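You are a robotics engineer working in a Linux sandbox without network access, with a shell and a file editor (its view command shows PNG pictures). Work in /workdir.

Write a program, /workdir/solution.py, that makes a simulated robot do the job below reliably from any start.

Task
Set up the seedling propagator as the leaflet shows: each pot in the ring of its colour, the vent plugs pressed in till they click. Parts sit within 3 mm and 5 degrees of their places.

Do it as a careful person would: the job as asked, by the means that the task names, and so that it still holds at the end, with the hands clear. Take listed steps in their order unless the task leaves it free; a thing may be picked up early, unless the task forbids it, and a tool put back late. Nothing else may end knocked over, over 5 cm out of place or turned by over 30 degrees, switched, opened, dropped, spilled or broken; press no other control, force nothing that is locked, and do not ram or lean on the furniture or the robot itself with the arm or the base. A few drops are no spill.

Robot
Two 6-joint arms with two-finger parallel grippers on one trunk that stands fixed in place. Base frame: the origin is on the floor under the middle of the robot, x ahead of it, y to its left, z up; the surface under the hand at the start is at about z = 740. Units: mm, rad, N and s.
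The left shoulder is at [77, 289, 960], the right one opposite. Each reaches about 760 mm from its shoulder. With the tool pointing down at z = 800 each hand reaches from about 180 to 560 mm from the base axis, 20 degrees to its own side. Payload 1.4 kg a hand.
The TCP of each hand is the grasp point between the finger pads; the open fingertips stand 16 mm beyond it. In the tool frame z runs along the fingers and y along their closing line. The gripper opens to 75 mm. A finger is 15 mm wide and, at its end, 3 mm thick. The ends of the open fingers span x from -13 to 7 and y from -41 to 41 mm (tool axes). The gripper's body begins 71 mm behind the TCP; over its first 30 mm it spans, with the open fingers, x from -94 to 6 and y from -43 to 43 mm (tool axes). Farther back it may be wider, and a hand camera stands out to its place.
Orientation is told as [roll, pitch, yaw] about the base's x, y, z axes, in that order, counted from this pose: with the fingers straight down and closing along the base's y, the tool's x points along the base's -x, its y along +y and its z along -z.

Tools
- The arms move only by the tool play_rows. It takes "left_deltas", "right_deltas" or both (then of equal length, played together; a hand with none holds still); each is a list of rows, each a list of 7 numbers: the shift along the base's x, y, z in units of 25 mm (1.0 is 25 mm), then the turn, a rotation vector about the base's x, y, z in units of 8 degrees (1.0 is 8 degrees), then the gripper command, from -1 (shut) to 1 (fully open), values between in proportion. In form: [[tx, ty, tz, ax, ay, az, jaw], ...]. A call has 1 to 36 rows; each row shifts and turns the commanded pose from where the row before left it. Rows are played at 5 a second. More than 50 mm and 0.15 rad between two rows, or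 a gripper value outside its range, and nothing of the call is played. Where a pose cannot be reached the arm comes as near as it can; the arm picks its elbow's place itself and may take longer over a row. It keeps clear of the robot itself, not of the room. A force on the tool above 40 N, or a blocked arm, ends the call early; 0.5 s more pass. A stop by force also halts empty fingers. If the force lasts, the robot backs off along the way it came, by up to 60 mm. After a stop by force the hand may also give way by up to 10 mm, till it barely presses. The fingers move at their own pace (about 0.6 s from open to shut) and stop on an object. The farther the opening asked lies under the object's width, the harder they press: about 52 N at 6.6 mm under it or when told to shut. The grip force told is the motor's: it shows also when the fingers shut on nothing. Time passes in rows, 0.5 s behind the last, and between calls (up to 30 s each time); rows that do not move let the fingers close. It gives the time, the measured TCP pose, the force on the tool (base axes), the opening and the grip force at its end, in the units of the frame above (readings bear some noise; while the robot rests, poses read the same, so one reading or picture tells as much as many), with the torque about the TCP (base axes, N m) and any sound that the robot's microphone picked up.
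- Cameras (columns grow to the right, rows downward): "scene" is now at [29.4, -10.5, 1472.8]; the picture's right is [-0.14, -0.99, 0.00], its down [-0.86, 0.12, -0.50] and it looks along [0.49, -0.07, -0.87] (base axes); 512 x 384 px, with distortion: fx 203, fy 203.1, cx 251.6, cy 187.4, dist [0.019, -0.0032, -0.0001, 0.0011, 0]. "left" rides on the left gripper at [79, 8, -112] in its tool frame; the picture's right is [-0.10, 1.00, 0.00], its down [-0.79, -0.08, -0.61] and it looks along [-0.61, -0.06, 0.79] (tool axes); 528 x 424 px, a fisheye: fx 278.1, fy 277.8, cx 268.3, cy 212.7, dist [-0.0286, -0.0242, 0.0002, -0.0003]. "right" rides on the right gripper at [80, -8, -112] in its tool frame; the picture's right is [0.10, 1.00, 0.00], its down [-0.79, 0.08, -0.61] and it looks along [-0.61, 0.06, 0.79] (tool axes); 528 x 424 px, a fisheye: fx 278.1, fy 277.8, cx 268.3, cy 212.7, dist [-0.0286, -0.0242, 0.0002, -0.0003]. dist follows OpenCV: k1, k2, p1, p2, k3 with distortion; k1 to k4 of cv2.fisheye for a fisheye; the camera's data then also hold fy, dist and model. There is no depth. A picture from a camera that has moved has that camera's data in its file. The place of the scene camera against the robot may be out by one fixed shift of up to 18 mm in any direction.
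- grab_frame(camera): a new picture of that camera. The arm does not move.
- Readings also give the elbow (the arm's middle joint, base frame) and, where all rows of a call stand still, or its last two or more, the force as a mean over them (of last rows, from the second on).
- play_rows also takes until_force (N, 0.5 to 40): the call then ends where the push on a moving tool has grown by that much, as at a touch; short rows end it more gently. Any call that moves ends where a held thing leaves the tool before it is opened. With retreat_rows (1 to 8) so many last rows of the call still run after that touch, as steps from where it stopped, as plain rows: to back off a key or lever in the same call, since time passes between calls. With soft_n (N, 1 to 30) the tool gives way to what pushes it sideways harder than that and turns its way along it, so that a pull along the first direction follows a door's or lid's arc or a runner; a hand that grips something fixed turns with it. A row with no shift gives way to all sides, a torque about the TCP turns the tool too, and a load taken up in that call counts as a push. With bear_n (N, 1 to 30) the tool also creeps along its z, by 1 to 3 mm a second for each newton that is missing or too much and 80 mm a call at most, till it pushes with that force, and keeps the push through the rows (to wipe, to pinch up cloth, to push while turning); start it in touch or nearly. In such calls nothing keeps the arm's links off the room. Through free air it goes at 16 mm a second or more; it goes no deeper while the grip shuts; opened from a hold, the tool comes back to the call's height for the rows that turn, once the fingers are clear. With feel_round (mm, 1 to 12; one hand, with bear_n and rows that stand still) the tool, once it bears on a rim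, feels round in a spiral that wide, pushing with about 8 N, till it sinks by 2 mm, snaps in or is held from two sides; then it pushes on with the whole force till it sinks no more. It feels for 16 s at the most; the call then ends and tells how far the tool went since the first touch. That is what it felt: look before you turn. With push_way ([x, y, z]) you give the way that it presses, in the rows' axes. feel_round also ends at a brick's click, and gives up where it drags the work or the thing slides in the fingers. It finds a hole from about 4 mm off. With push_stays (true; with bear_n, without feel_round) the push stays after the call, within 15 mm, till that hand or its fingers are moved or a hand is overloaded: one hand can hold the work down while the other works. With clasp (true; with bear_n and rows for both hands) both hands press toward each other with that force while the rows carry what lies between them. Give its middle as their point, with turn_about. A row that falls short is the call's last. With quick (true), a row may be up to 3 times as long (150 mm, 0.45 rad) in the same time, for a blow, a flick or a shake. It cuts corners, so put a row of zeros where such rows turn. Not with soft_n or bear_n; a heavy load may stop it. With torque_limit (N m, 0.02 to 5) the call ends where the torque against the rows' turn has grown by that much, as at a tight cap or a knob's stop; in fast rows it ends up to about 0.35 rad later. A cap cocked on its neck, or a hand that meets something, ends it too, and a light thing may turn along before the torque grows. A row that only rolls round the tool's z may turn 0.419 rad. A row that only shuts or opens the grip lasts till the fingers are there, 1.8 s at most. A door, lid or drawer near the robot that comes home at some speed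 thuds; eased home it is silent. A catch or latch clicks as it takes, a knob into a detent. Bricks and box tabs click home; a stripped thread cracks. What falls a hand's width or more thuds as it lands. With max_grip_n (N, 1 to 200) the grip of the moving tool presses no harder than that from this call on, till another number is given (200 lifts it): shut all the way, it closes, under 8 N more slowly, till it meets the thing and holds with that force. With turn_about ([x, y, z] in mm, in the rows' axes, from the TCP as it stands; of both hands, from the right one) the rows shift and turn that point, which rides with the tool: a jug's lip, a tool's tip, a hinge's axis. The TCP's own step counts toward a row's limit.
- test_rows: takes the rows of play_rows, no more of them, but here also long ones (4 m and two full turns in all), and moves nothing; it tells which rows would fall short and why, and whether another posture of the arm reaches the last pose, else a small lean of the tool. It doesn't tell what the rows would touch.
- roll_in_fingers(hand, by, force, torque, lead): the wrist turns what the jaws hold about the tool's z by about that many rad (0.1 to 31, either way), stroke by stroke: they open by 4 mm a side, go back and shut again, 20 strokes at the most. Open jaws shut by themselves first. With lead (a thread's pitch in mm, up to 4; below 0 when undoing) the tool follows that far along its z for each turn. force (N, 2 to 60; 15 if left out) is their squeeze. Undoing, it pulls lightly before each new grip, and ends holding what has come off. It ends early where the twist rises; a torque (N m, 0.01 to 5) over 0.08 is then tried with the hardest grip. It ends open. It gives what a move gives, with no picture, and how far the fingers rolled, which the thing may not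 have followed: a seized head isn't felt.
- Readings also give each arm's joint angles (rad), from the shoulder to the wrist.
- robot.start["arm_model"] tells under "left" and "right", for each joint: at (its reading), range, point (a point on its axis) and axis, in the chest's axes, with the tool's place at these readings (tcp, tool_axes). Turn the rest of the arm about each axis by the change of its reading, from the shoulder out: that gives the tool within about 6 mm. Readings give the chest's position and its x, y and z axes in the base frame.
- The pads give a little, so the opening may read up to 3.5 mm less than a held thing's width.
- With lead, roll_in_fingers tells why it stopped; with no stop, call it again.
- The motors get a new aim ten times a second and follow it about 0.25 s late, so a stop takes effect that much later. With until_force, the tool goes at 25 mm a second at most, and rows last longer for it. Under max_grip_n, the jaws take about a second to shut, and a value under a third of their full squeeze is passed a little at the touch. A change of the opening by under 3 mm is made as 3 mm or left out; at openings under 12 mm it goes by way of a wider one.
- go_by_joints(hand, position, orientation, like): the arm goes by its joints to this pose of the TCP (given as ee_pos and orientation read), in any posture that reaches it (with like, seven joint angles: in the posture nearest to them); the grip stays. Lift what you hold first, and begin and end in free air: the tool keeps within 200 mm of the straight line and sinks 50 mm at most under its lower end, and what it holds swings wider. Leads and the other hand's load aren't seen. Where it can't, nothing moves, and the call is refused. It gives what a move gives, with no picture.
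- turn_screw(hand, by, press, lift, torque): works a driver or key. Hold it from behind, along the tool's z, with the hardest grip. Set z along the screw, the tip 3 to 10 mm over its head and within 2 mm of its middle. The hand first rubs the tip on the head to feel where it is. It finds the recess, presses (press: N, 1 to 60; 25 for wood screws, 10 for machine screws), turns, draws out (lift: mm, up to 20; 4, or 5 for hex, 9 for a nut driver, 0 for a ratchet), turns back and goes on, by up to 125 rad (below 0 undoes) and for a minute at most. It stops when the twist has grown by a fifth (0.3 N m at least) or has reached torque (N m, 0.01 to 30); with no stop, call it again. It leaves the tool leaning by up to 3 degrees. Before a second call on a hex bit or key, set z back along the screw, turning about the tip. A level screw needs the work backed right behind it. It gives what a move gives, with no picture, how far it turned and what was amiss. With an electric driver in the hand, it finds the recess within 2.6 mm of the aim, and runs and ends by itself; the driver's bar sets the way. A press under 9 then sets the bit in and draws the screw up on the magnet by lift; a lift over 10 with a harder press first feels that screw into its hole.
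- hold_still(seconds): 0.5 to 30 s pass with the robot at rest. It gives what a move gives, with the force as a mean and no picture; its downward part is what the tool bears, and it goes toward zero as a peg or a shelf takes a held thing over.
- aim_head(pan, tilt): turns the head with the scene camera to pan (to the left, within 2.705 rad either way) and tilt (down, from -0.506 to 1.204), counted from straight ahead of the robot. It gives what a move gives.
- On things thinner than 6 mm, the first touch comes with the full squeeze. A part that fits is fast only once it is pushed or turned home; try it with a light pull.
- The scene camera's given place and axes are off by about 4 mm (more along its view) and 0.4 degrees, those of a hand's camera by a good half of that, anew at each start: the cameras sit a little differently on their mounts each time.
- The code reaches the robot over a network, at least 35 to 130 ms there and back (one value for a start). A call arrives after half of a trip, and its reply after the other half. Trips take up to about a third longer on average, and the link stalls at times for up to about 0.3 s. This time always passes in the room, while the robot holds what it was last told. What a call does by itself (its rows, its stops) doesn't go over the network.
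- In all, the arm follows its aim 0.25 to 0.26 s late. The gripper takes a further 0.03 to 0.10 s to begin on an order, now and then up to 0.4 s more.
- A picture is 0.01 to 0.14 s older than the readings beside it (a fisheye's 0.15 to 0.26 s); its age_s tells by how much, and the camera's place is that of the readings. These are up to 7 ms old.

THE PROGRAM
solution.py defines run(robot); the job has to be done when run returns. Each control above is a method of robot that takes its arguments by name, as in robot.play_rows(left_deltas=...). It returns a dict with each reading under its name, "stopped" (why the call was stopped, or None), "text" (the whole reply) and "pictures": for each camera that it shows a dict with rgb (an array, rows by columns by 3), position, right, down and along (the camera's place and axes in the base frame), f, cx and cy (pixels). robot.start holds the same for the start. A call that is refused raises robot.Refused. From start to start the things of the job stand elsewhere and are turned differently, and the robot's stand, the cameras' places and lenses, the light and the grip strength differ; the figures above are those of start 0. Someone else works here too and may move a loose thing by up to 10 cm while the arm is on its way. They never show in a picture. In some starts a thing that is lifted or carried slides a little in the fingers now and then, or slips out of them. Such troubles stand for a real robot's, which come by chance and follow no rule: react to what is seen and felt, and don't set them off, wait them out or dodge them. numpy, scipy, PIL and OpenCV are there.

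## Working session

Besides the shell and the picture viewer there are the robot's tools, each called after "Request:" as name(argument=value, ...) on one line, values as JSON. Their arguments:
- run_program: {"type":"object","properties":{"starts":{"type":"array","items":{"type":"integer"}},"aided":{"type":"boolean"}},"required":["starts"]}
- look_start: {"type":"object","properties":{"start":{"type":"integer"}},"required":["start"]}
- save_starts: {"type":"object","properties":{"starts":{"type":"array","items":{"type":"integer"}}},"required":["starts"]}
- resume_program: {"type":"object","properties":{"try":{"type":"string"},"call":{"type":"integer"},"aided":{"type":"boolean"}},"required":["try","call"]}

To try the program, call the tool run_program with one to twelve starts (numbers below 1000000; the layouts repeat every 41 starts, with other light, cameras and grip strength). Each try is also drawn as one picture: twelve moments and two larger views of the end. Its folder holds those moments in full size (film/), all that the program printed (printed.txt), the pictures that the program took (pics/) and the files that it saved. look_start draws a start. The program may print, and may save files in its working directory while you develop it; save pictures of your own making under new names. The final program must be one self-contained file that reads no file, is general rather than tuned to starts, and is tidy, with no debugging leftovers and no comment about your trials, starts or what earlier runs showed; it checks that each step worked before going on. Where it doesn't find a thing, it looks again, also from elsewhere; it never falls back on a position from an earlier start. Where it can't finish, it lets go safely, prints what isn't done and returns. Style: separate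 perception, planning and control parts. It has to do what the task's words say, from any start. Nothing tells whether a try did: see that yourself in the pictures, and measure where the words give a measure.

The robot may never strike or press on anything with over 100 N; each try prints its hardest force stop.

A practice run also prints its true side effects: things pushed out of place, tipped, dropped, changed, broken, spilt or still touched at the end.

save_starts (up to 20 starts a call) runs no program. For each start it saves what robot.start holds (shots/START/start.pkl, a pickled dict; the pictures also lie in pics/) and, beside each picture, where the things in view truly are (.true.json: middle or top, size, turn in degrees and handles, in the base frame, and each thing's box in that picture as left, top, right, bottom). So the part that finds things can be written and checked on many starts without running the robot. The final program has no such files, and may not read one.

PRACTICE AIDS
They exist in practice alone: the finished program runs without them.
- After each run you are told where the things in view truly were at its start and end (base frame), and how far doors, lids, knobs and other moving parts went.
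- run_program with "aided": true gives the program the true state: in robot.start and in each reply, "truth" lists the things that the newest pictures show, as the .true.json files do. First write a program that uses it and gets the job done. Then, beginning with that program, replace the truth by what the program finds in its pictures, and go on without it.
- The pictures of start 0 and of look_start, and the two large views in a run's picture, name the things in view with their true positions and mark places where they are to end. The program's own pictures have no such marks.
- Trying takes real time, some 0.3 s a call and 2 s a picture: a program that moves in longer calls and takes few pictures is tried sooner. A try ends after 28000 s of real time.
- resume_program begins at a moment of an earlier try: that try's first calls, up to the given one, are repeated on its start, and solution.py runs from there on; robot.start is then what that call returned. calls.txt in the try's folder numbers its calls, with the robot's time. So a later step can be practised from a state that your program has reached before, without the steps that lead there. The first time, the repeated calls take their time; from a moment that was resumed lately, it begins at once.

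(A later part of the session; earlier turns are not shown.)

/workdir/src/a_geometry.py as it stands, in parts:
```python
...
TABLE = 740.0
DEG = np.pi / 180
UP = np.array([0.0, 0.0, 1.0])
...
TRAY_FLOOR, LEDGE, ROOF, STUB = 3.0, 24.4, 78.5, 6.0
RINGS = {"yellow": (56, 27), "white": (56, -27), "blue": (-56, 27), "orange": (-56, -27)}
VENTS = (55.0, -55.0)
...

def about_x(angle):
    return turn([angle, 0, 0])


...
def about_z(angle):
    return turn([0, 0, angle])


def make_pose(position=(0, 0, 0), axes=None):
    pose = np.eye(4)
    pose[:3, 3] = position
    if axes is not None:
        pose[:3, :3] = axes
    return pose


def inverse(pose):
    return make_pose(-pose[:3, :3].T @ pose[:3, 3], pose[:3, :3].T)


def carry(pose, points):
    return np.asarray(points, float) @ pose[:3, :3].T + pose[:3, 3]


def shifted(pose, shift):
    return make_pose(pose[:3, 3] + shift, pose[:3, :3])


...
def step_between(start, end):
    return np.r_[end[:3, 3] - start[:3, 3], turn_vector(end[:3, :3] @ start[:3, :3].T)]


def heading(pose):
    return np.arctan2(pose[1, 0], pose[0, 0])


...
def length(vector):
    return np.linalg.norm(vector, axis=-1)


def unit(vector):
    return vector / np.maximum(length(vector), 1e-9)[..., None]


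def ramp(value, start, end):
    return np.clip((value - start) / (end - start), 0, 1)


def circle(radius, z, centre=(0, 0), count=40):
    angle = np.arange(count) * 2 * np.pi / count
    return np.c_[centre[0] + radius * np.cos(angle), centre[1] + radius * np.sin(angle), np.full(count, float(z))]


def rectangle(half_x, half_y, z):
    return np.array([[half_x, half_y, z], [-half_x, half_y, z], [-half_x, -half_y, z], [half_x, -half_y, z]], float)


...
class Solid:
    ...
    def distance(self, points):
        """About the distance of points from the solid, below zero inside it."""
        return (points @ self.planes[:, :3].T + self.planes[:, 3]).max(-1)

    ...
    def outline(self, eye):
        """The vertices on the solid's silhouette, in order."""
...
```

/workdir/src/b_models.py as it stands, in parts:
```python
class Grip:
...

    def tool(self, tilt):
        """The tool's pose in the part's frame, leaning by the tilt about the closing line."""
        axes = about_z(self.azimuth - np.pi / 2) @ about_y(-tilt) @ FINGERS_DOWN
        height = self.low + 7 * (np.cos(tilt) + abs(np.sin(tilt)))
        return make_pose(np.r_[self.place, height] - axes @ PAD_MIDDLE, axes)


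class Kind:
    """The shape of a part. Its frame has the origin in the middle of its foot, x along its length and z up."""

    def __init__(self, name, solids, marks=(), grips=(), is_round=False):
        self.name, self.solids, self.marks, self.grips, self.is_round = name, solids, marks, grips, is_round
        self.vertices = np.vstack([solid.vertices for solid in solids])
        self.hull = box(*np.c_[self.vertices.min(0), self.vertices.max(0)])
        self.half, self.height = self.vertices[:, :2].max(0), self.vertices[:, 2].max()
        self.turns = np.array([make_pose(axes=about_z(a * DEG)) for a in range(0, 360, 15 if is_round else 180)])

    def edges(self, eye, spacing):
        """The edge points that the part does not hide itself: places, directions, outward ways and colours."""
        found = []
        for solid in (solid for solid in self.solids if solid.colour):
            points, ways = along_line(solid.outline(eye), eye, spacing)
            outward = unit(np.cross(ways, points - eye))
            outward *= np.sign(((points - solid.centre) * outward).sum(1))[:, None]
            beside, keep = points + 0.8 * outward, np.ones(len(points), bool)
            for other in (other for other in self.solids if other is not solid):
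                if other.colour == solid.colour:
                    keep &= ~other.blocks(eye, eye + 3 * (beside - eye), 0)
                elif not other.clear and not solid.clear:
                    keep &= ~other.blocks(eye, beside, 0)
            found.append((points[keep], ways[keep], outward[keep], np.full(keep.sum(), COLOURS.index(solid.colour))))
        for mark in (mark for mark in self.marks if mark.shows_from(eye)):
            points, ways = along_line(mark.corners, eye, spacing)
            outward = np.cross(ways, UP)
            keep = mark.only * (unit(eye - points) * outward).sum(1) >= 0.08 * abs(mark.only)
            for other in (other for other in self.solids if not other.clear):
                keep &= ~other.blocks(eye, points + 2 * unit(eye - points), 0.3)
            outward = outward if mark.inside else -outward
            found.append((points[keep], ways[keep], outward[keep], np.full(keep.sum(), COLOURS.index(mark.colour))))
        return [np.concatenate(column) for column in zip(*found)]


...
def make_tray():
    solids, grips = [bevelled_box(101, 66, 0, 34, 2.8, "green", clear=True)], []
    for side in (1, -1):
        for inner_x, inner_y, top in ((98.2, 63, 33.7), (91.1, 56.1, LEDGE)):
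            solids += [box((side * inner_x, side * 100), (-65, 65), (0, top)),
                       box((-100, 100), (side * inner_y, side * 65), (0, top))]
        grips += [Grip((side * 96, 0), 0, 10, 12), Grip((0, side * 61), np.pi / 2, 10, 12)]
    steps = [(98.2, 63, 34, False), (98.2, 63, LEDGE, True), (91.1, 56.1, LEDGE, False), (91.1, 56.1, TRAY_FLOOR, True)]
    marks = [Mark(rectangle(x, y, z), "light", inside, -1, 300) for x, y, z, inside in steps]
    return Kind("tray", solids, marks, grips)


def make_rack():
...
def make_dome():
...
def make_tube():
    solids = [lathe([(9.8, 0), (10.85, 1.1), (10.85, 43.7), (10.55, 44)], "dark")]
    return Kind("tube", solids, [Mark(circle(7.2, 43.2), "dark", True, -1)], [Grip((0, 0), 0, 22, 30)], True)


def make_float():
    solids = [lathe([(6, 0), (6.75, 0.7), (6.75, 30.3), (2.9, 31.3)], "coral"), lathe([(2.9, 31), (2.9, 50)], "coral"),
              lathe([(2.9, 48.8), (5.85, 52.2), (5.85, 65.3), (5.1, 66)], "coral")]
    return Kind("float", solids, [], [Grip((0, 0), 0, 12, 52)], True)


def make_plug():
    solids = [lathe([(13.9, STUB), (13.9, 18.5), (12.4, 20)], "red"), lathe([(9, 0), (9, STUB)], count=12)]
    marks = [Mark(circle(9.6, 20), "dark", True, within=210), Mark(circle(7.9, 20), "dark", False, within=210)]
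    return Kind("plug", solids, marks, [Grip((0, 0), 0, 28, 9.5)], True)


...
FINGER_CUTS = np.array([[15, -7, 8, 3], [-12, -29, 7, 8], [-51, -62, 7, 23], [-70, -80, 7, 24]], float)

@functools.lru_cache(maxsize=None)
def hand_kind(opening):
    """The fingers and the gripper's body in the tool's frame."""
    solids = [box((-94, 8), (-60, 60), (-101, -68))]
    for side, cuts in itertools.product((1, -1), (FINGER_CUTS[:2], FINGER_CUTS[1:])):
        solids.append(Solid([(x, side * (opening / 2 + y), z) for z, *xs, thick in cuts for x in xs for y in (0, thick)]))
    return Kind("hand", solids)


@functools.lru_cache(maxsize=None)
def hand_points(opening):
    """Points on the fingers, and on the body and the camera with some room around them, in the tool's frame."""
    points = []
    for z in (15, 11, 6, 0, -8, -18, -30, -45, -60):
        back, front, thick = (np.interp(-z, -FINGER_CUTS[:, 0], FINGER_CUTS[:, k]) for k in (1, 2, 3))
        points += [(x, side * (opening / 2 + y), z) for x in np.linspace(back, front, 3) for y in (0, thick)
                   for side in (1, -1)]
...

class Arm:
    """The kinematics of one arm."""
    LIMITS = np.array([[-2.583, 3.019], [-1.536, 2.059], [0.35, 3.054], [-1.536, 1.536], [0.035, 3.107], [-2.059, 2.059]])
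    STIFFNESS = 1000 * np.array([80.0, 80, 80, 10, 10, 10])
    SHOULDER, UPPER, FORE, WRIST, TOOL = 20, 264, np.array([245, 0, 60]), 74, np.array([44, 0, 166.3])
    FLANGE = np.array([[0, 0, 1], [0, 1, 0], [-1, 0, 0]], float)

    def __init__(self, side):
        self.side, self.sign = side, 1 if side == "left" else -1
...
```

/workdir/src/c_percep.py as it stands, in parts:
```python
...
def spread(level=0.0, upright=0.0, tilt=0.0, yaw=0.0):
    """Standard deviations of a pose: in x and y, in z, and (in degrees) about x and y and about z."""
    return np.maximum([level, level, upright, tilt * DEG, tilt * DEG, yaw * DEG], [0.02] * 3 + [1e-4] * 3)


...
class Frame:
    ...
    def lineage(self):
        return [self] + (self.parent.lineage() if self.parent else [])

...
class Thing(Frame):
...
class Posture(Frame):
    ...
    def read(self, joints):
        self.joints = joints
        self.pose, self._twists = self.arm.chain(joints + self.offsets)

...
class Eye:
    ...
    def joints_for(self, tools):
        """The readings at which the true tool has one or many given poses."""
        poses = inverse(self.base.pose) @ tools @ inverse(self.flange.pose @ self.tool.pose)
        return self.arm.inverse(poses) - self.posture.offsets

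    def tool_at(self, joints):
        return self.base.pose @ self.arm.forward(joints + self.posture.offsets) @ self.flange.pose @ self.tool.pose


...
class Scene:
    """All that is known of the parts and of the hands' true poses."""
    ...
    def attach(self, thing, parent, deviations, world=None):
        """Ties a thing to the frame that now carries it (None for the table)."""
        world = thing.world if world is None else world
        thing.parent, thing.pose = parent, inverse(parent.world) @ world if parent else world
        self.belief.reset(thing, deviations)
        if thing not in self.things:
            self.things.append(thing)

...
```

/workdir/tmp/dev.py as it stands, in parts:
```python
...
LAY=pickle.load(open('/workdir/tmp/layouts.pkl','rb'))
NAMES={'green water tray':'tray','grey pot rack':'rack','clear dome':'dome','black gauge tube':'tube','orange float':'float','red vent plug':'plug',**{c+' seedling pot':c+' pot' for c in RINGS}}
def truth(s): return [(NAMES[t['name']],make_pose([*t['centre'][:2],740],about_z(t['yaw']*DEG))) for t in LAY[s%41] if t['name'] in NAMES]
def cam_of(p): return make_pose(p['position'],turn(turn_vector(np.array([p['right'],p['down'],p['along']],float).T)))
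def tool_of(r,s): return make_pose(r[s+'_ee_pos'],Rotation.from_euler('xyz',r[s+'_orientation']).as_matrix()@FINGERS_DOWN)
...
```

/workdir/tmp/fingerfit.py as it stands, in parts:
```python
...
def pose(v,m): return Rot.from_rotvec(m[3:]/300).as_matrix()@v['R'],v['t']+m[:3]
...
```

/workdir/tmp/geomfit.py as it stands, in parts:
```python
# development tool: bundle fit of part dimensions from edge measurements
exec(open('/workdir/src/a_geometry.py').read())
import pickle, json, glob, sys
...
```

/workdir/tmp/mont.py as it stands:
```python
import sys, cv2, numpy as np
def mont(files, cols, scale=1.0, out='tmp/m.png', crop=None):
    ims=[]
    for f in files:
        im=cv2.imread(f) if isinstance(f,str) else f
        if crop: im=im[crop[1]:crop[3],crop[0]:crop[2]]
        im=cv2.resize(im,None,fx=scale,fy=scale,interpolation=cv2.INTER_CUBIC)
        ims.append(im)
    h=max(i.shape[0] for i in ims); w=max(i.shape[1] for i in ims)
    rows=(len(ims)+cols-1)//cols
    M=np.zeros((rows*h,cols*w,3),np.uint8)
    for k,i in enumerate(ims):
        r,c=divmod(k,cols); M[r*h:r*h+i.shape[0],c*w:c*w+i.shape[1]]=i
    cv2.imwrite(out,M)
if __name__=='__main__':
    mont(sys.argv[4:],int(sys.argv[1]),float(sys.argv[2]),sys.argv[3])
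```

View /workdir/tmp/m.png

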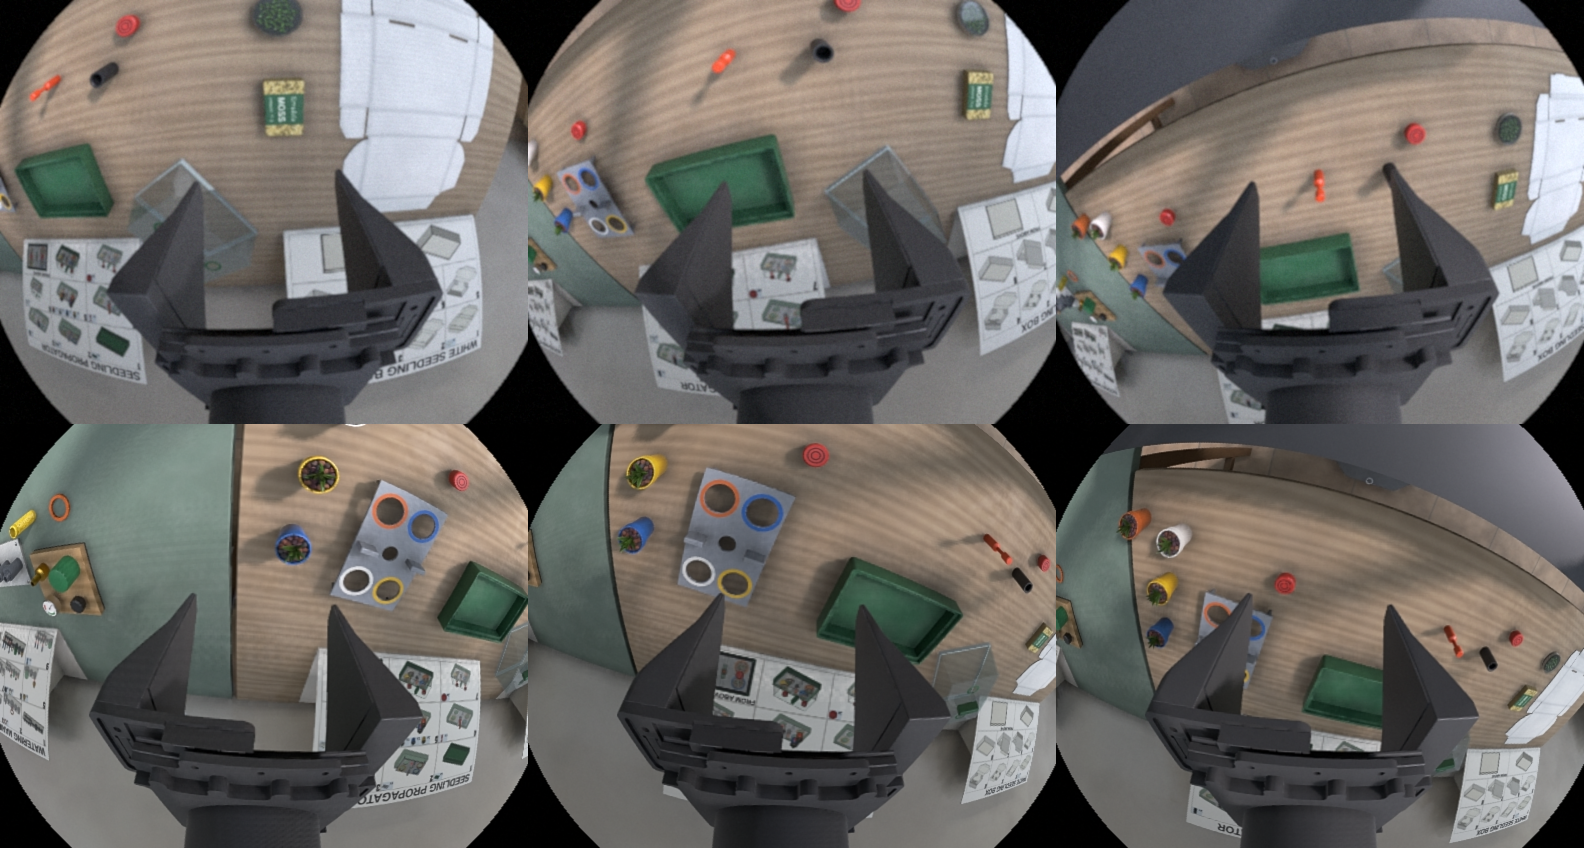

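```bash
cd /workdir; export OMP_NUM_THREADS=1 OPENBLAS_NUM_THREADS=1; cat > tmp/t.py <<'E'
exec(open('/workdir/tmp/dev.py').read())
K={k.name:k for k in [make_tray(),make_rack(),make_dome(),*map(make_pot,RINGS),make_float(),make_plug(),make_tube()]}
for s in range(30):
    pts=np.vstack([carry(T,K[n].hull.vertices)[:,:2] for n,T in truth(s)]).astype(np.float32)
    H=cv2.convexHull(pts); out=[]
    for t in LAY[s]:
        if t['name'] in NAMES: continue
        c=carry(make_pose([*t['centre'][:2],0],about_z(t['yaw']*DEG)),rectangle(t['size'][0]/2,t['size'][1]/2,0))
        c=np.vstack([c,(c+np.roll(c,1,0))/2])
        d=min(-cv2.pointPolygonTest(H,(float(p[0]),float(p[1])),True) for p in c)
        out.append((round(d),t['name'],t['foot_top_z'][1]-740))
    print(s,'xmax',pts[:,0].max().round(),'xmin',pts[:,0].min().round(),sorted(out)[:2])
E
python tmp/t.py
```

```text
0 xmax 756.0 xmin 263.0 [(79, 'moss brick', 17.0), (109, 'sealed seedling dish', 17.0)]Traceback (most recent call last):
  File "/workdir/tmp/t.py", line 8, in <module>
    c=carry(make_pose([*t['centre'][:2],0],about_z(t['yaw']*DEG)),rectangle(t['size'][0]/2,t['size'][1]/2,0))
                                                   ~^^^^^^^
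KeyError: 'yaw'
```

```bash
cd /workdir; export OMP_NUM_THREADS=1 OPENBLAS_NUM_THREADS=1; sed -i "s/about_z(t\['yaw'\]\*DEG)),rectangle/about_z(t.get('yaw',0)*DEG)),rectangle/; s/t\['foot_top_z'\]\[1\]-740/t['size'][2]/" tmp/t.py; python tmp/t.py
```

```text
0 xmax 756.0 xmin 263.0 [(79, 'moss brick', 17.0), (109, 'sealed seedling dish', 17.0)]Traceback (most recent call last):
  File "/workdir/tmp/t.py", line 8, in <module>
    c=carry(make_pose([*t['centre'][:2],0],about_z(t.get('yaw',0)*DEG)),rectangle(t['size'][0]/2,t['size'][1]/2,0))
                                                                                  ~^^^^^^^^
KeyError: 'size'
```

```bash
cd /workdir; export OMP_NUM_THREADS=1 OPENBLAS_NUM_THREADS=1; sed -i "s/if t\['name'\] in NAMES: continue/if t['name'] in NAMES or 'size' not in t: continue/" tmp/t.py; python tmp/t.py; python -c "
import pickle
L=pickle.load(open('tmp/layouts.pkl','rb'))
for s in (1,2,4): print([t for t in L[s] if 'size' not in t])"
```

```text
0 xmax 756.0 xmin 263.0 [(79, 'moss brick', 17.0), (109, 'sealed seedling dish', 17.0)]
1 xmax 742.0 xmin 344.0 [(102, 'moss brick', 17.0), (129, 'sealed seedling dish', 17.0)]
2 xmax 700.0 xmin 247.0 [(73, 'moss brick', 17.0), (96, 'sealed seedling dish', 17.0)]
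3 xmax 586.0 xmin 189.0 [(44, 'sealed seedling dish', 17.0), (77, 'moss brick', 17.0)]
4 xmax 576.0 xmin 186.0 [(3, 'propagator leaflet', 265.0), (32, 'sealed seedling dish', 17.0)]
5 xmax 815.0 xmin 385.0 [(132, 'sealed seedling dish', 17.0)]
6 xmax 718.0 xmin 262.0 [(71, 'moss brick', 17.0), (89, 'sealed seedling dish', 17.0)]
7 xmax 636.0 xmin 232.0 [(59, 'moss brick', 17.0), (83, 'sealed seedling dish', 17.0)]
8 xmax 744.0 xmin 359.0 [(84, 'sealed seedling dish', 17.0)]
9 xmax 730.0 xmin 243.0 [(74, 'sealed seedling dish', 17.0), (240, 'green filter cap', 40.0)]
10 xmax 577.0 xmin 189.0 [(34, 'moss brick', 17.0), (70, 'sealed seedling dish', 17.0)]
11 xmax 589.0 xmin 200.0 [(59, 'propagator leaflet', 265.0), (78, 'sealed seedling dish', 17.0)]
12 xmax 692.0 xmin 222.0 [(53, 'moss brick', 17.0), (61, 'sealed seedling dish', 17.0)]
13 xmax 777.0 xmin 348.0 [(115, 'sealed seedling dish', 17.0)]
14 xmax 789.0 xmin 316.0 [(115, 'sealed seedling dish', 17.0)]
15 xmax 773.0 xmin 377.0 [(30, 'sealed seedling dish', 17.0), (42, 'moss brick', 17.0)]
16 xmax 667.0 xmin 241.0 [(35, 'moss brick', 17.0), (85, 'sealed seedling dish', 17.0)]
17 xmax 674.0 xmin 276.0 [(37, 'moss brick', 17.0), (37, 'sealed seedling dish', 17.0)]
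18 xmax 755.0 xmin 222.0 [(-49, 'propagator leaflet', 265.0), (96, 'sealed seedling dish', 17.0)]
19 xmax 659.0 xmin 244.0 [(28, 'moss brick', 17.0), (58, 'sealed seedling dish', 17.0)]
20 xmax 634.0 xmin 257.0 [(49, 'moss brick', 17.0), (92, 'sealed seedling dish', 17.0)]
21 xmax 666.0 xmin 196.0 [(66, 'sealed seedling dish', 17.0), (93, 'moss brick', 17.0)]
22 xmax 770.0 xmin 334.0 [(132, 'sealed seedling dish', 17.0)]
23 xmax 736.0 xmin 273.0 [(156, 'moss brick', 17.0), (165, 'sealed seedling dish', 17.0)]
24 xmax 648.0 xmin 228.0 [(52, 'moss brick', 17.0), (89, 'sealed seedling dish', 17.0)]
25 xmax 733.0 xmin 230.0 [(62, 'moss brick', 17.0), (95, 'sealed seedling dish', 17.0)]
26 xmax 848.0 xmin 381.0 [(95, 'sealed seedling dish', 17.0)]
27 xmax 724.0 xmin 274.0 [(63, 'moss brick', 17.0), (74, 'sealed seedling dish', 17.0)]
28 xmax 644.0 xmin 183.0 [(123, 'moss brick', 17.0), (136, 'sealed seedling dish', 17.0)]
29 xmax 631.0 xmin 178.0 [(60, 'sealed seedling dish', 17.0), (69, 'moss brick', 17.0)]
[{'name': 'white seedling box right front ear', 'centre': [417.0, 363.0, 741.0], 'handles': [[398.0, 367.0, 741.0]], 'moves': 'turns', 'axis': [0.0, 1.0, 0.0], 'pivot': [443.0, 362.0, 741.0], 'now': -0.0, 'shut_open': [90.0, 0.0], 'box': [422, 154, 447, 185]}]
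[{'name': 'white seedling box right front ear', 'centre': [317.0, 363.0, 741.0], 'handles': [[298.0, 367.0, 741.0]], 'moves': 'turns', 'axis': [0.0, 1.0, 0.0], 'pivot': [343.0, 362.0, 741.0], 'now': -0.0, 'shut_open': [90.0, 0.0], 'box': [478, 101, 507, 143]}]
[]
```

```bash
cd /workdir; export OMP_NUM_THREADS=1; python -c "
import pickle
L=pickle.load(open('tmp/layouts.pkl','rb'))
for s in range(30):
    for t in L[s]:
        if 'leaflet' in t['name']: print(s,t)"; python -c "
import sys; sys.path.insert(0,'tmp')
from mont import mont
mont([f'shots/{s}/pics/000_scene.png' for s in (4,11,18,26)],2,2.0,crop=(90,30,430,260))"
```

```text
4 {'name': 'propagator leaflet', 'centre': [687.0, 8.0, 873.0], 'size': [420.0, 193.0, 265.0], 'yaw': -97.0, 'tilt': 0, 'foot_top_z': [740.0, 1005.0], 'box': [148, 268, 417, 422]}
10 {'name': 'propagator leaflet', 'centre': [746.0, 10.0, 873.0], 'size': [420.0, 193.0, 265.0], 'yaw': -90.0, 'tilt': 0, 'foot_top_z': [740.0, 1005.0], 'box': [93, 259, 301, 413]}
11 {'name': 'propagator leaflet', 'centre': [723.0, -49.0, 873.0], 'size': [420.0, 193.0, 265.0], 'yaw': -86.0, 'tilt': 0, 'foot_top_z': [740.0, 1005.0], 'box': [82, 254, 301, 430]}
18 {'name': 'propagator leaflet', 'centre': [772.0, -199.0, 873.0], 'size': [420.0, 193.0, 265.0], 'yaw': -91.0, 'tilt': 0, 'foot_top_z': [740.0, 1005.0], 'box': [79, 284, 275, 436]}
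```

View /workdir/tmp/m.png

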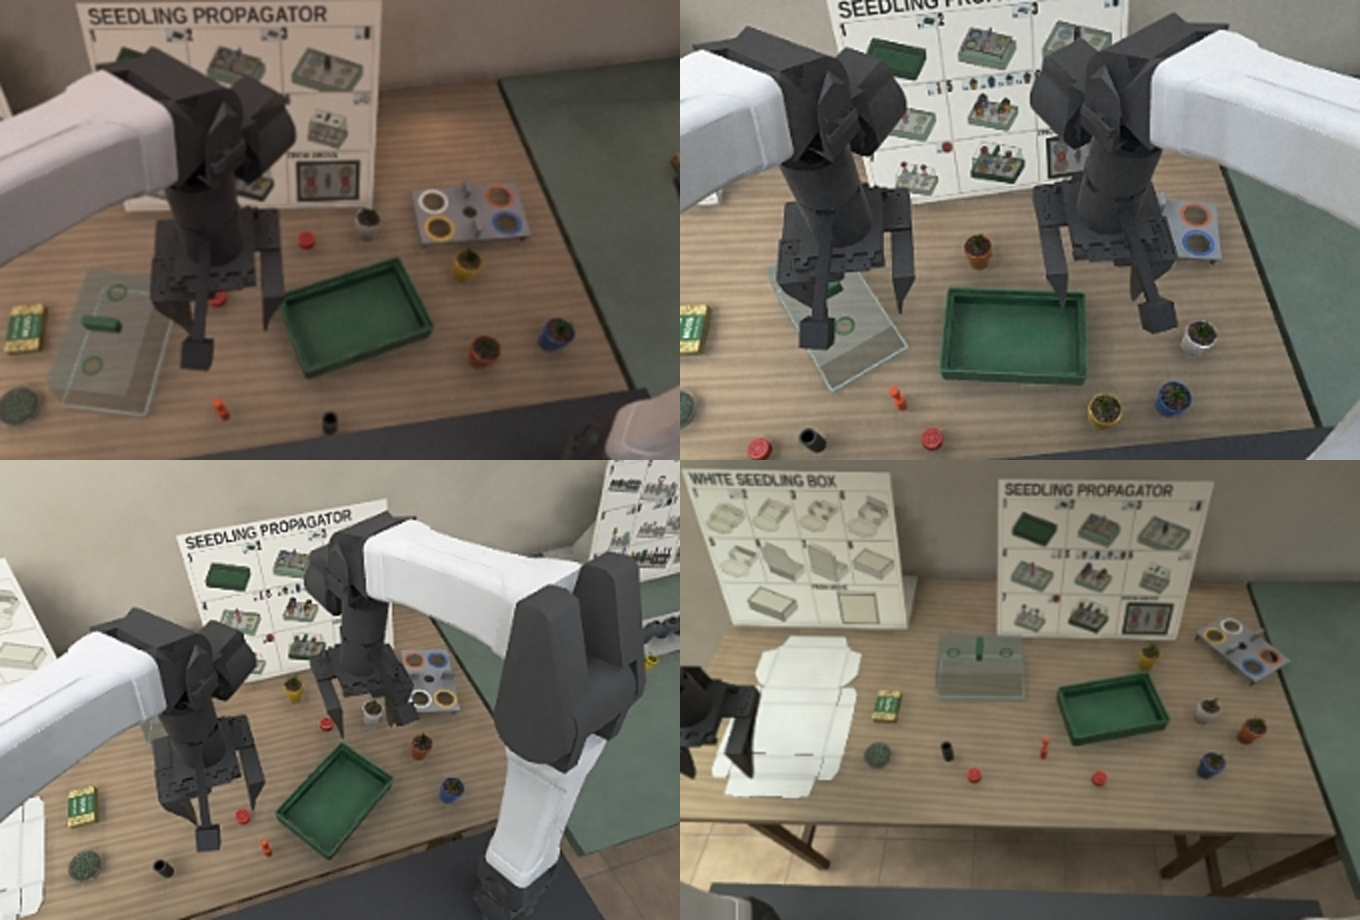

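```bash
cd /workdir; export OMP_NUM_THREADS=1 OPENBLAS_NUM_THREADS=1
python - <<'E'
import re
p='src/b_models.py'; s=open(p).read()
old=s[s.index('@functools.lru_cache(maxsize=None)\ndef hand_points'):s.index('class Arm:')]
new='''@functools.lru_cache(maxsize=None)
def hand_points(opening):
    """Points on the fingers, and on the body, the wrist and the camera with some room around, in the tool's frame."""
    points = []
    for z in (15, 11, 6, 0, -8, -18, -30, -45, -60):
        back, front, thick = (np.interp(-z, -FINGER_CUTS[:, 0], FINGER_CUTS[:, k]) for k in (1, 2, 3))
        points += [(x, side * (opening / 2 + y), z) for x in np.linspace(back, front, 3) for y in (0, thick)
                   for side in (1, -1)]
    points += itertools.product(np.linspace(-100, 12, 5), np.linspace(-60, 60, 6), [-66])
    points += itertools.product([-100, 12], np.linspace(-60, 60, 6), [-105])
    points += itertools.product([5], [-30, 0, 30], [-140, -180, -220, -260])
    points += [(87 + x, y, z - 122) for x, z, _ in circle(25, 0, count=8) for y in (-28, 0, 28)]
    return np.array(points, float)


'''
s=s.replace(old,new)
open(p,'w').write(s)
E
cat > src/d_plan.py <<'E'


# ======================================================================================================================
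# Planning
# ======================================================================================================================

HOVER = 45.0
APPROACH_GAP, RELEASE_GAP = 18, 10
TILTS = np.arange(-50, 61, 5) * DEG
RELAY_COST, TRAY_COST = 3.0, 4.0


class Seat:
    """Where a part goes: on which other part (None for the table), and from how high above it is guided in."""

    def __init__(self, parent, pose, depth=0.0):
        self.parent, self.pose, self.depth = parent, pose, depth

    @property
    def world(self):
        return self.parent.world @ self.pose if self.parent else self.pose

    def miss(self, thing):
        """The step (shift and turn, in the base's axes) from a part to the nearest pose in which it fits the seat."""
        own, seat = thing.world, self.world
        if thing.kind.is_round:
            return np.r_[seat[:3, 3] - own[:3, 3], turn_between(own[:3, 2], seat[:3, 2])]
        return min((step_between(own, seat @ other) for other in thing.kind.turns), key=lambda step: length(step[3:]))


class Ground:
    """What may stand around the kit: low things beside it, and leaning leaflets behind its far outline."""
    CELL, CORNER, SHAPE = 2.0, np.array([-100, -900]), (560, 850)

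    def __init__(self, things):
        corners = [self.cells(carry(thing.world, thing.kind.hull.vertices)) for thing in things]
        parts, kit = np.zeros(self.SHAPE, np.uint8), np.zeros(self.SHAPE, np.uint8)
        for part in corners:
            self.draw(parts, part, 1)
        self.draw(kit, np.vstack(corners), 1)
        self.outside = ndimage.distance_transform_edt(1 - kit) * self.CELL
        rows, used = np.arange(self.SHAPE[0])[:, None], np.flatnonzero(parts.any(0))
        far = (parts * rows).max(0)
        far[:max(used[0] - 50, 0)] = far[used[-1] + 50:] = far.max()
        foot = ndimage.grey_closing(far, 200) + 45 / self.CELL
        self.heights = np.float32(TABLE + np.maximum(22 * (self.outside > 45), np.minimum(4 * (rows - foot), 300)))

    @classmethod
    def cells(cls, points):
        return np.clip(np.rint((points[..., :2] - cls.CORNER) / cls.CELL), 0, np.array(cls.SHAPE) - 1).astype(np.int32)

    @staticmethod
    def draw(grid, cells, value):
        cv2.fillConvexPoly(grid, cv2.convexHull(cells[:, ::-1].copy()), value)


class Relief:
    """The heights of all that stands on the table, widened by several margins."""
    MARGINS, COSTS = (2, 5, 10, 18), (np.inf, 2.5, 0.6, 0.2)

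    def __init__(self, ground, things):
        self.ground, heights = ground, np.zeros(ground.SHAPE, np.float32)
        pieces = [carry(thing.world, solid.vertices) for thing in things for solid in thing.kind.bulk]
        for piece in sorted(pieces, key=lambda piece: piece[:, 2].max()):
            ground.draw(heights, ground.cells(piece), piece[:, 2].max())
        disks = (length(np.moveaxis(np.mgrid[-9:10, -9:10], 0, -1)) * ground.CELL <= margin for margin in self.MARGINS)
        self.layers = np.stack([cv2.dilate(np.maximum(heights, ground.heights), np.uint8(disk)) for disk in disks], -1)

    def headroom(self, poses, points):
        """For each pose and margin, how far the lowest of the points that ride on the pose is above the relief."""
        world = points @ np.swapaxes(poses[..., :3, :3], -1, -2) + poses[..., None, :3, 3]
        cells = self.ground.cells(world)
        return (world[..., 2:] - self.layers[cells[..., 0], cells[..., 1]]).min(-2)

    def crowding(self, poses, points):
        return np.where(self.headroom(poses, points) < 1.0, self.COSTS, 0).sum(-1)

    def free_spots(self, kind, room):
        """Poses within the kit's own area at which a part can stand with this much room around it."""
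        places = np.array(list(itertools.product(range(220, 640, 20), range(-460, 400, 20))))
        yaws = [0] if kind.is_round else np.arange(0, 180, 15) * DEG
        poses = np.array([make_pose([*place, TABLE], about_z(yaw)) for place in places for yaw in yaws])
        points = kind.sole(room - self.MARGINS[2])
        cells = self.ground.cells(np.einsum("nij,kj->nki", poses[:, :3, :3], points) + poses[:, None, :3, 3])
        inside = self.ground.outside[cells[..., 0], cells[..., 1]].max(1) < room
        return poses[inside & (self.headroom(poses, points)[:, 2] > -1)]


@functools.lru_cache(maxsize=None)
def holds_of(kind):
    """All grips of a part at all tilts at which the hand is clear of the part itself, with the tool's poses."""
    holds = []
    for grip, tilt in itertools.product(kind.grips, TILTS):
        points = carry(grip.tool(tilt), hand_points(grip.opening(APPROACH_GAP)))
        if all(solid.distance(points).min() > 2 for solid in kind.bulk):
            holds.append((grip, grip.tool(tilt)))
    return [grip for grip, _ in holds], np.array([tool for _, tool in holds])


def strain(eye, tools, fine):
    """What poses of the tool cost: little where the arm is at ease and the camera looks down at the work."""
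    joints, raised = eye.joints_for(tools), eye.joints_for(make_pose(HOVER * UP) @ tools)
    margin = np.minimum(eye.arm.margin(joints), eye.arm.margin(raised) + 0.03)
    camera = (tools[..., :3, :3] @ unit(eye.camera.pose[:3, 3]))[..., 2]
    slant = np.arccos(np.clip(camera, -1, 1)) / DEG
    cost = 2.5 * ramp(margin, 0.4, 0.05) ** 2 + 0.15 * (joints[..., 4] - np.pi / 2) ** 2 + 0.04 * joints[..., 5] ** 2
    cost += (1.0 if fine else 0.3) * ((slant - 45) / 21) ** 2 * (1 + ramp(slant, 60, 85))
    return np.where(margin > 0.05, cost, np.inf)


def hold_costs(eye, kind, poses, holds, fine):
    """For poses of a part and holds on it: the tool's poses for each of the part's turns, and their strain."""
    tools = (poses[..., None, :, :] @ kind.turns)[..., None, :, :, :] @ holds[:, None]
    level = np.abs(tools[..., 2, 1]) < 0.15
    return tools, np.where(level, strain(eye, tools, fine), np.inf)


def best_tools(eye, kind, pose, grips, holds, relief, gap, fine):
    """For each hold on a part at one pose: the cost and the tool's pose at the best of the part's turns."""
    tools, costs = hold_costs(eye, kind, pose, holds, fine)
    for grip, tool, cost in zip(grips, tools, costs):
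        able = np.isfinite(cost)
        cost[able] += relief.crowding(tool[able], hand_points(grip.opening(gap)))
    return costs.min(1), tools[np.arange(len(holds)), costs.argmin(1)]


class Move:
    """A plan to carry a part to a seat: by which arm and grip, and where the tool takes it (in the part's frame)."""

    def __init__(self, cost=np.inf, eye=None, grip=None, hold=None, seat=None):
        self.cost, self.eye, self.grip, self.hold, self.seat = cost, eye, grip, hold, seat


class Planner:
    """Chooses arms, grips, free spots and paths for the scene as it is known now."""

    def __init__(self, scene, eyes):
        self.scene, self.eyes, self.ground = scene, eyes, Ground(scene.things)

    def relief(self, without=None):
        return Relief(self.ground, [thing for thing in self.scene.things if without not in thing.lineage()])

    def _ends(self, kind, pose, relief, gap, fine):
        """The costs and tool poses at one end of a move, for each arm and hold."""
        found = [best_tools(eye, kind, pose, *holds_of(kind), relief, gap, fine) for eye in self.eyes]
        return np.array([costs for costs, _ in found]), np.array([tools for _, tools in found])

    def _move(self, thing, costs, tools, seat):
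        arm, k = np.unravel_index(np.argmin(costs), costs.shape)
        return Move(costs[arm, k], self.eyes[arm], holds_of(thing.kind)[0][k], inverse(thing.world) @ tools[arm, k], seat)

    def _strains(self, kind, poses, fine):
        """The least strain for each pose of a part, each arm and each hold."""
        return np.stack([hold_costs(eye, kind, poses, holds_of(kind)[1], fine)[1].min(-1) for eye in self.eyes], -2)

    def move(self, thing, seat, relay_cost=RELAY_COST):
        """The next move toward a seat: straight there, or to a free spot from which the part is taken anew."""
        kind, relief = thing.kind, self.relief(thing)
        taking, tools = self._ends(kind, thing.world, relief, APPROACH_GAP, False)
        seating = self._ends(kind, seat.world, relief, RELEASE_GAP, True)[0]
        best = self._move(thing, taking + seating, tools, seat)
        if best.cost <= taking.min() + seating.min() + relay_cost:
            return best
        spots = relief.free_spots(kind, 30)
        strains = np.concatenate([self._strains(kind, some, False) for some in np.array_split(spots, len(spots) // 50 + 1)])
        ways = 0.002 * length(spots[:, :3, 3] - thing.world[:3, 3])
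        for k in np.argsort((taking + strains).min((1, 2)) + (strains + seating).min((1, 2)) + ways)[:12]:
            between = self._ends(kind, spots[k], relief, APPROACH_GAP, False)[0]
            rest = (between + seating).min() + relay_cost + ways[k]
            move = self._move(thing, taking + between + rest, tools, Seat(None, spots[k]))
            best = move if move.cost < best.cost else best
        return best

    def tray_move(self, tray, seats):
        """A move of the empty tray to a spot that the arms reach much better, or None if it is well where it is."""
        relief = self.relief(tray)
        spots = np.concatenate([[tray.world], relief.free_spots(tray.kind, 26)])
        totals = np.zeros(len(spots))
        for thing, seat in seats:
            taking = np.minimum(self._ends(thing.kind, thing.world, self.relief(thing), APPROACH_GAP, False)[0], 30)
            poses = np.array_split(spots @ seat, len(spots) // 50 + 1)
            seating = np.minimum(np.concatenate([self._strains(thing.kind, some, True) for some in poses]), 30)
            totals += np.minimum((taking + seating).min((1, 2)), taking.min() + seating.min((1, 2)) + RELAY_COST + 0.5)
        totals += 0.01 * length(spots[:, :3, 3] - spots[0, :3, 3])
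        taking, tools = self._ends(tray.kind, tray.world, relief, APPROACH_GAP, False)
        best = Move(totals[0])
        self.totals = totals  # dbg
        for k in np.argsort(totals)[:40]:
            setting = self._ends(tray.kind, spots[k], relief, APPROACH_GAP, False)[0]
            move = self._move(tray, taking + setting + totals[k] + TRAY_COST, tools, Seat(None, spots[k]))
            best = move if move.cost < best.cost else best
        return best if best.seat else None

    def seating(self, eye, thing, grip, seat):
        """The tool's pose that puts a held part on its seat, or None."""
        hold = inverse(thing.world) @ eye.tool.world
        costs, tools = best_tools(eye, thing.kind, seat.world, [grip], hold[None], self.relief(thing), RELEASE_GAP, True)
        return tools[0] if np.isfinite(costs[0]) else None

    def path(self, eye, start, goal, opening, held=None):
        """Legs of joint waypoints from start to goal: up, across as low as is safe, and down."""
        relief, points = self.relief(held), hand_points(round(opening))
        if held:
            points = np.vstack([points, carry(inverse(eye.tool.world) @ held.world, held.kind.sole(0))])
        ends, tries = [eye.tool_at(start), eye.tool_at(goal)], []
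        for height in np.arange(min(end[2, 3] for end in ends), 1060, 12):
            rises = [max(height - end[2, 3], 0) for end in ends]
            up, down = (eye.arm.within(eye.joints_for(np.array([shifted(end, z * UP) for z in np.linspace(0, rise, 8)])))
                        for end, rise in zip(ends, rises))
            across = np.linspace(up[-1], down[-1], 40)
            room = relief.headroom(np.array([eye.tool_at(joints) for joints in across]), points)[:, -1].min()
            tries.append((min(room, 22), -height, [up] * (rises[0] > 0) + [across] + [down[::-1]] * (rises[1] > 0)))
            if room > 22:
                break
        return max(tries, key=lambda entry: entry[:2])[2]
E
python - <<'E'
p='/workdir/src/b_models.py'; s=open(p).read()
s=s.replace('''    def tool(self, tilt):
        """The tool's pose in the part's frame''','''    def opening(self, gap):
        return min(round(self.width + gap), 75)

    def tool(self, tilt):
        """The tool's pose in the part's frame''')
s=s.replace('''    def __init__(self, name, solids, marks=(), grips=(), is_round=False):
        self.name, self.solids, self.marks, self.grips, self.is_round = name, solids, marks, grips, is_round
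''','''    def __init__(self, name, solids, marks=(), grips=(), is_round=False, bulk=None):
        self.name, self.solids, self.marks, self.grips, self.is_round = name, solids, marks, grips, is_round
        self.bulk = bulk or solids
''')
s=s.replace('''    def edges(self, eye, spacing):
        """The edge points that the part''','''    def sole(self, margin):
        """Points all over the part's footprint, widened by a margin."""
        xs, ys = (np.linspace(-half, half, int(half / 9) + 2) for half in self.half + margin)
        return np.array(list(itertools.product(xs, ys, [0])))

    def edges(self, eye, spacing):
        """The edge points that the part''')
s=s.replace('return Kind("tray", solids, marks, grips)','return Kind("tray", solids, marks, grips, bulk=solids[1:])')
s+='''
    def within(self, joints):
        return np.clip(joints, self.LIMITS[:, 0] + 0.04, self.LIMITS[:, 1] - 0.04)
'''
open(p,'w').write(s)
p='/workdir/src/a_geometry.py'; s=open(p).read()
s=s.replace('''def about_x(angle):''','''def turn_between(start, end):
    """The shortest turn, as a vector, that takes one unit vector to another."""
    axis = np.cross(start, end)
    return unit(axis) * np.arctan2(length(axis), start @ end)


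def about_x(angle):''')
open(p,'w').write(s)
E
cat > tmp/plantest.py <<'E'
exec(open('/workdir/tmp/dev.py').read())
K={k.name:k for k in [make_tray(),make_rack(),make_dome(),*map(make_pot,RINGS),make_float(),make_plug(),make_tube()]}
st=pickle.load(open('shots/0/start.pkl','rb'))
def tilt(T): return round(np.degrees(np.arcsin(-T[2,0])))
for s in map(int,sys.argv[1:]):
    t0=time.time(); sc=Scene(); eyes=[Eye(Arm(a),inverse(tool_of(st,a))@cam_of(st['pictures'][a]),sc.belief) for a in('left','right')]
    th={}
    for n,T in truth(s):
        t=Thing(K[n]); sc.attach(t,None,spread(1),T); th[n if n not in th else n+'2']=t
    steps=[(th['rack'],Seat(th['tray'],make_pose([0,0,3]),21)),(th['tube'],Seat(th['rack'],np.eye(4),24)),(th['float'],Seat(th['tube'],np.eye(4),44))]
    steps+=[(th[c+' pot'],Seat(th['rack'],make_pose([*p,0]),24)) for c,p in RINGS.items()]
    steps+=[(th['dome'],Seat(th['tray'],make_pose([0,0,LEDGE]),10))]+[(th[n],Seat(th['dome'],make_pose([x,0,ROOF-STUB]),6)) for n,x in zip(('plug','plug2'),VENTS)]
    rel={th['tray']:np.eye(4)}
    for t,se in steps: rel[t]=rel[se.parent]@se.pose
    P=Planner(sc,eyes); m=P.tray_move(th['tray'],[(t,rel[t]) for t,_ in steps]); out=f'{s}: tray {th["tray"].pose[:2,3]} {P.totals[0]:.0f}/{P.totals.min():.0f}'
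    if m:
        out+=f' ->{m.eye.arm.side[0]}{tilt(m.hold)} {m.seat.pose[:2,3]},{heading(m.seat.pose)/DEG:.0f} {m.cost:.0f}'; sc.attach(th['tray'],None,spread(1),m.seat.pose)
    for t,se in steps:
        out+=f' |{t.kind.name[:2]} '
        for k in range(3):
            m=P.move(t,se)
            if not np.isfinite(m.cost): out+='FAIL'; break
            out+=f'{m.eye.arm.side[0]}{tilt(m.hold)}({m.cost:.1f})'
            if m.seat is se: break
            sc.attach(t,None,spread(1),m.seat.pose); out+='>'
        sc.attach(t,se.parent,spread(1),se.world)
    print(out,f'{time.time()-t0:.0f}s',flush=True)
E
(python tmp/plantest.py $(seq 0 14) > tmp/o1.txt 2>&1 &) ; python tmp/plantest.py $(seq 15 29) > tmp/o2.txt 2>&1; sleep 15; cat tmp/o1.txt tmp/o2.txt
```

```text
0: tray [534.  18.] 14/4 ->r15 [420. -40.],0 8 |ra r10(0.1) |tu l10(0.2) |fl l10(0.0) |ye r10(0.0) |wh r10(0.1) |bl r10(0.1) |or r10(0.2) |do l35(2.7) |pl r20(0.4) |pl l10(0.0) 6s
1: tray [ 525. -190.] 11/11 |ra r20(0.3) |tu r10(0.2) |fl r10(0.0) |ye r35(2.9) |wh r10(0.2) |bl r15(0.1) |or r35(3.1) |do l40(10.1)>r40(4.4) |pl r10(0.1) |pl r15(0.1) 5s
2: tray [ 507. -182.] 4/2 |ra r20(0.5) |tu r10(0.3) |fl r10(0.0) |ye r10(0.2) |wh r10(0.2) |bl r10(0.2) |or r15(0.1) |do r35(2.8) |pl r10(0.0) |pl r20(0.3) 7s
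3: tray [369.  18.] 0/0 |ra r15(0.2) |tu l10(0.2) |fl l10(0.0) |ye r10(0.1) |wh l15(0.3) |bl r10(0.2) |or r10(0.2) |do l10(0.0) |pl l10(0.0) |pl l10(0.0) 6s
4: tray [ 358. -118.] 1/1 |ra r15(0.1) |tu r10(0.2) |fl r10(0.0) |ye r10(0.2) |wh r10(0.0) |bl r10(0.2) |or r10(0.0) |do l20(0.3) |pl l10(0.0) |pl r0(3.2) 5s
5: tray [ 650. -119.] 52/23 ->r25 [ 600. -200.],105 28 |ra FAIL |tu r20(0.5) |fl r25(0.7) |ye r15(0.3) |wh r25(0.9) |bl r15(0.3) |or r30(1.7) |do FAIL |pl r30(1.5) |pl l10(4.1)>r25(0.9) 4s
6: tray [ 532. -111.] 6/3 |ra r25(3.8)>r10(0.2) |tu r10(0.2) |fl r15(0.1) |ye r10(0.2) |wh r10(0.2) |bl r15(0.3) |or r25(0.9) |do l25(5.8)>r30(2.2) |pl r15(0.1) |pl r25(0.7) 9s
7: tray [493. -18.] 4/1 |ra r10(0.3) |tu r15(0.3) |fl r15(0.2) |ye r10(0.2) |wh r10(0.2) |bl r25(0.7) |or r30(1.8) |do l25(0.8) |pl l15(0.1) |pl r30(1.5) 4s
8: tray [ 590. -141.] 16/10 ->r10 [ 540. -160.],105 14 |ra r25(0.9) |tu r15(0.3) |fl r10(0.0) |ye r10(0.2) |wh r15(0.4) |bl r10(0.2) |or r15(0.3) |do l55(16.1)>r45(6.6) |pl r25(0.9) |pl r35(2.7) 6s
9: tray [486. -23.] 4/2 |ra r25(0.9) |tu r10(0.2) |fl r15(0.1) |ye r10(0.2) |wh r20(0.5) |bl r10(0.2) |or r15(0.3) |do l25(0.9) |pl l15(0.1) |pl l30(2.0) 7s
10: tray [493. -34.] 4/1 |ra r15(0.1) |tu l20(0.3) |fl r15(0.1) |ye l10(0.2) |wh l20(0.5) |bl r10(0.2) |or r10(0.1) |do l25(0.9) |pl l20(0.3) |pl l30(1.7) 2s
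11: tray [356. -50.] 0/0 |ra r15(0.1) |tu l10(0.2) |fl r10(0.0) |ye r10(0.1) |wh r10(0.2) |bl r10(0.0) |or r15(0.3) |do l10(0.1) |pl r10(0.0) |pl l5(0.1) 3s
12: tray [ 407. -199.] 32/32 |ra r15(0.1) |tu r20(0.3) |fl r10(0.0) |ye FAIL |wh r10(0.2) |bl r10(0.0) |or r10(0.2) |do r25(1.2) |pl r15(0.3) |pl r10(0.0) 6s
13: tray [ 469. -133.] 21/18 |ra r35(2.8) |tu r25(1.0) |fl r10(0.0) |ye r10(0.2) |wh r50(8.0)>r10(0.3) |bl r10(0.0) |or r10(0.2) |do r60(11.8)>r10(0.0) |pl r30(1.5) |pl l40(4.3) 5s
14: tray [575.  31.] 27/12 ->r15 [ 540. -160.],105 16 |ra r40(4.3) |tu r15(0.3) |fl r10(0.0) |ye r10(0.2) |wh r15(0.3) |bl r10(0.2) |or r15(0.3) |do l20(4.0)>r20(0.3) |pl r30(1.5) |pl r15(0.1) 4s
15: tray [621.  53.] 50/14 ->l25 [540.  40.],75 18 |ra r35(6.4)>r30(2.0) |tu l20(0.6) |fl l20(0.3) |ye l10(0.3) |wh l25(0.9) |bl r15(0.3) |or r35(3.0) |do l25(1.1) |pl l25(0.7) |pl l35(2.6) 5s
16: tray [ 401. -156.] 5/2 |ra r15(0.9) |tu r10(0.2) |fl r10(0.0) |ye r25(0.9) |wh r10(0.2) |bl r10(0.0) |or r10(0.2) |do l40(4.8) |pl r15(0.1) |pl r15(0.1) 4s
17: tray [601.   8.] 31/31 |ra r35(3.0) |tu l35(3.0) |fl l35(2.7) |ye r35(2.8) |wh r25(0.9) |bl r10(9.2)>l35(5.8) |or r10(4.1)>l25(0.9) |do l40(4.7) |pl r35(2.6) |pl l35(2.7) 3s
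18: tray [ 332. -146.] 5/5 |ra r15(0.5) |tu r20(0.3) |fl r10(0.0) |ye r25(0.9) |wh r10(0.2) |bl r10(0.0) |or r10(0.2) |do l40(4.3) |pl r10(0.0) |pl r10(0.0) 5s
19: tray [438. -49.] 5/5 |ra r15(0.2) |tu l25(0.9) |fl r10(0.0) |ye r15(0.1) |wh r10(0.1) |bl r10(0.1) |or r10(0.2) |do l20(0.4) |pl r20(0.3) |pl l30(2.3) 4s
20: tray [ 537. -171.] 4/4 |ra r10(0.2) |tu r10(0.2) |fl r10(0.0) |ye r15(0.1) |wh r10(0.2) |bl r15(0.1) |or r10(0.2) |do l10(3.9)>r25(0.7) |pl r15(0.1) |pl r15(0.1) 5s
21: tray [402. -54.] 3/3 |ra r15(0.1) |tu l10(0.2) |fl l10(0.0) |ye r35(2.8) |wh r10(0.2) |bl r10(0.1) |or r10(0.2) |do l15(0.3) |pl r15(0.1) |pl l10(0.0) 5s
22: tray [ 439. -149.] 15/13 |ra r35(3.9) |tu r15(0.3) |fl r10(0.0) |ye r35(2.9) |wh r10(0.1) |bl r10(0.1) |or r10(0.2) |do l25(3.9)>r15(0.3) |pl l25(1.0) |pl r50(7.9)>r15(0.1) 6s
23: tray [344. -94.] 7/7 |ra r30(2.7) |tu r20(0.3) |fl l10(0.0) |ye r40(5.2) |wh r10(0.0) |bl r10(0.2) |or r10(0.0) |do l20(0.6) |pl l10(0.0) |pl r15(0.1) 3s
24: tray [346. -62.] 1/1 |ra r10(0.2) |tu l10(0.2) |fl r10(0.0) |ye r25(0.9) |wh r10(0.2) |bl r10(0.1) |or r10(0.2) |do l10(0.1) |pl l10(0.0) |pl r10(0.0) 6s
25: tray [417. -79.] 6/4 |ra r25(0.9) |tu l15(0.3) |fl r10(0.0) |ye r10(0.0) |wh r10(0.2) |bl r10(0.0) |or r10(0.3) |do l20(0.5) |pl l25(1.1) |pl l35(2.6) 3s
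26: tray [ 566. -204.] 41/41 |ra FAIL |tu r25(1.0) |fl r15(0.1) |ye r40(4.6) |wh r10(0.2) |bl r20(0.3) |or r10(0.2) |do l45(8.3)>r30(2.0) |pl r20(0.3) |pl r20(0.3) 5s
27: tray [ 390. -129.] 6/6 |ra r25(3.7)>r10(0.2) |tu r15(0.3) |fl r10(0.0) |ye r10(0.0) |wh r10(0.2) |bl r10(0.1) |or r35(3.2) |do l30(1.8) |pl r5(0.1) |pl l15(0.1) 3s
28: tray [ 439. -165.] 2/1 |ra r15(0.3) |tu r10(0.2) |fl r10(0.0) |ye r10(0.0) |wh r10(0.2) |bl r5(0.3) |or r10(0.2) |do r30(1.7) |pl r10(0.1) |pl r10(0.0) 6s
29: tray [ 454. -189.] 3/3 |ra r10(0.0) |tu r10(0.0) |fl r10(0.0) |ye r10(0.0) |wh r10(0.2) |bl r10(0.0) |or r10(0.2) |do r35(2.8) |pl r10(0.0) |pl r15(0.1) 3s
```

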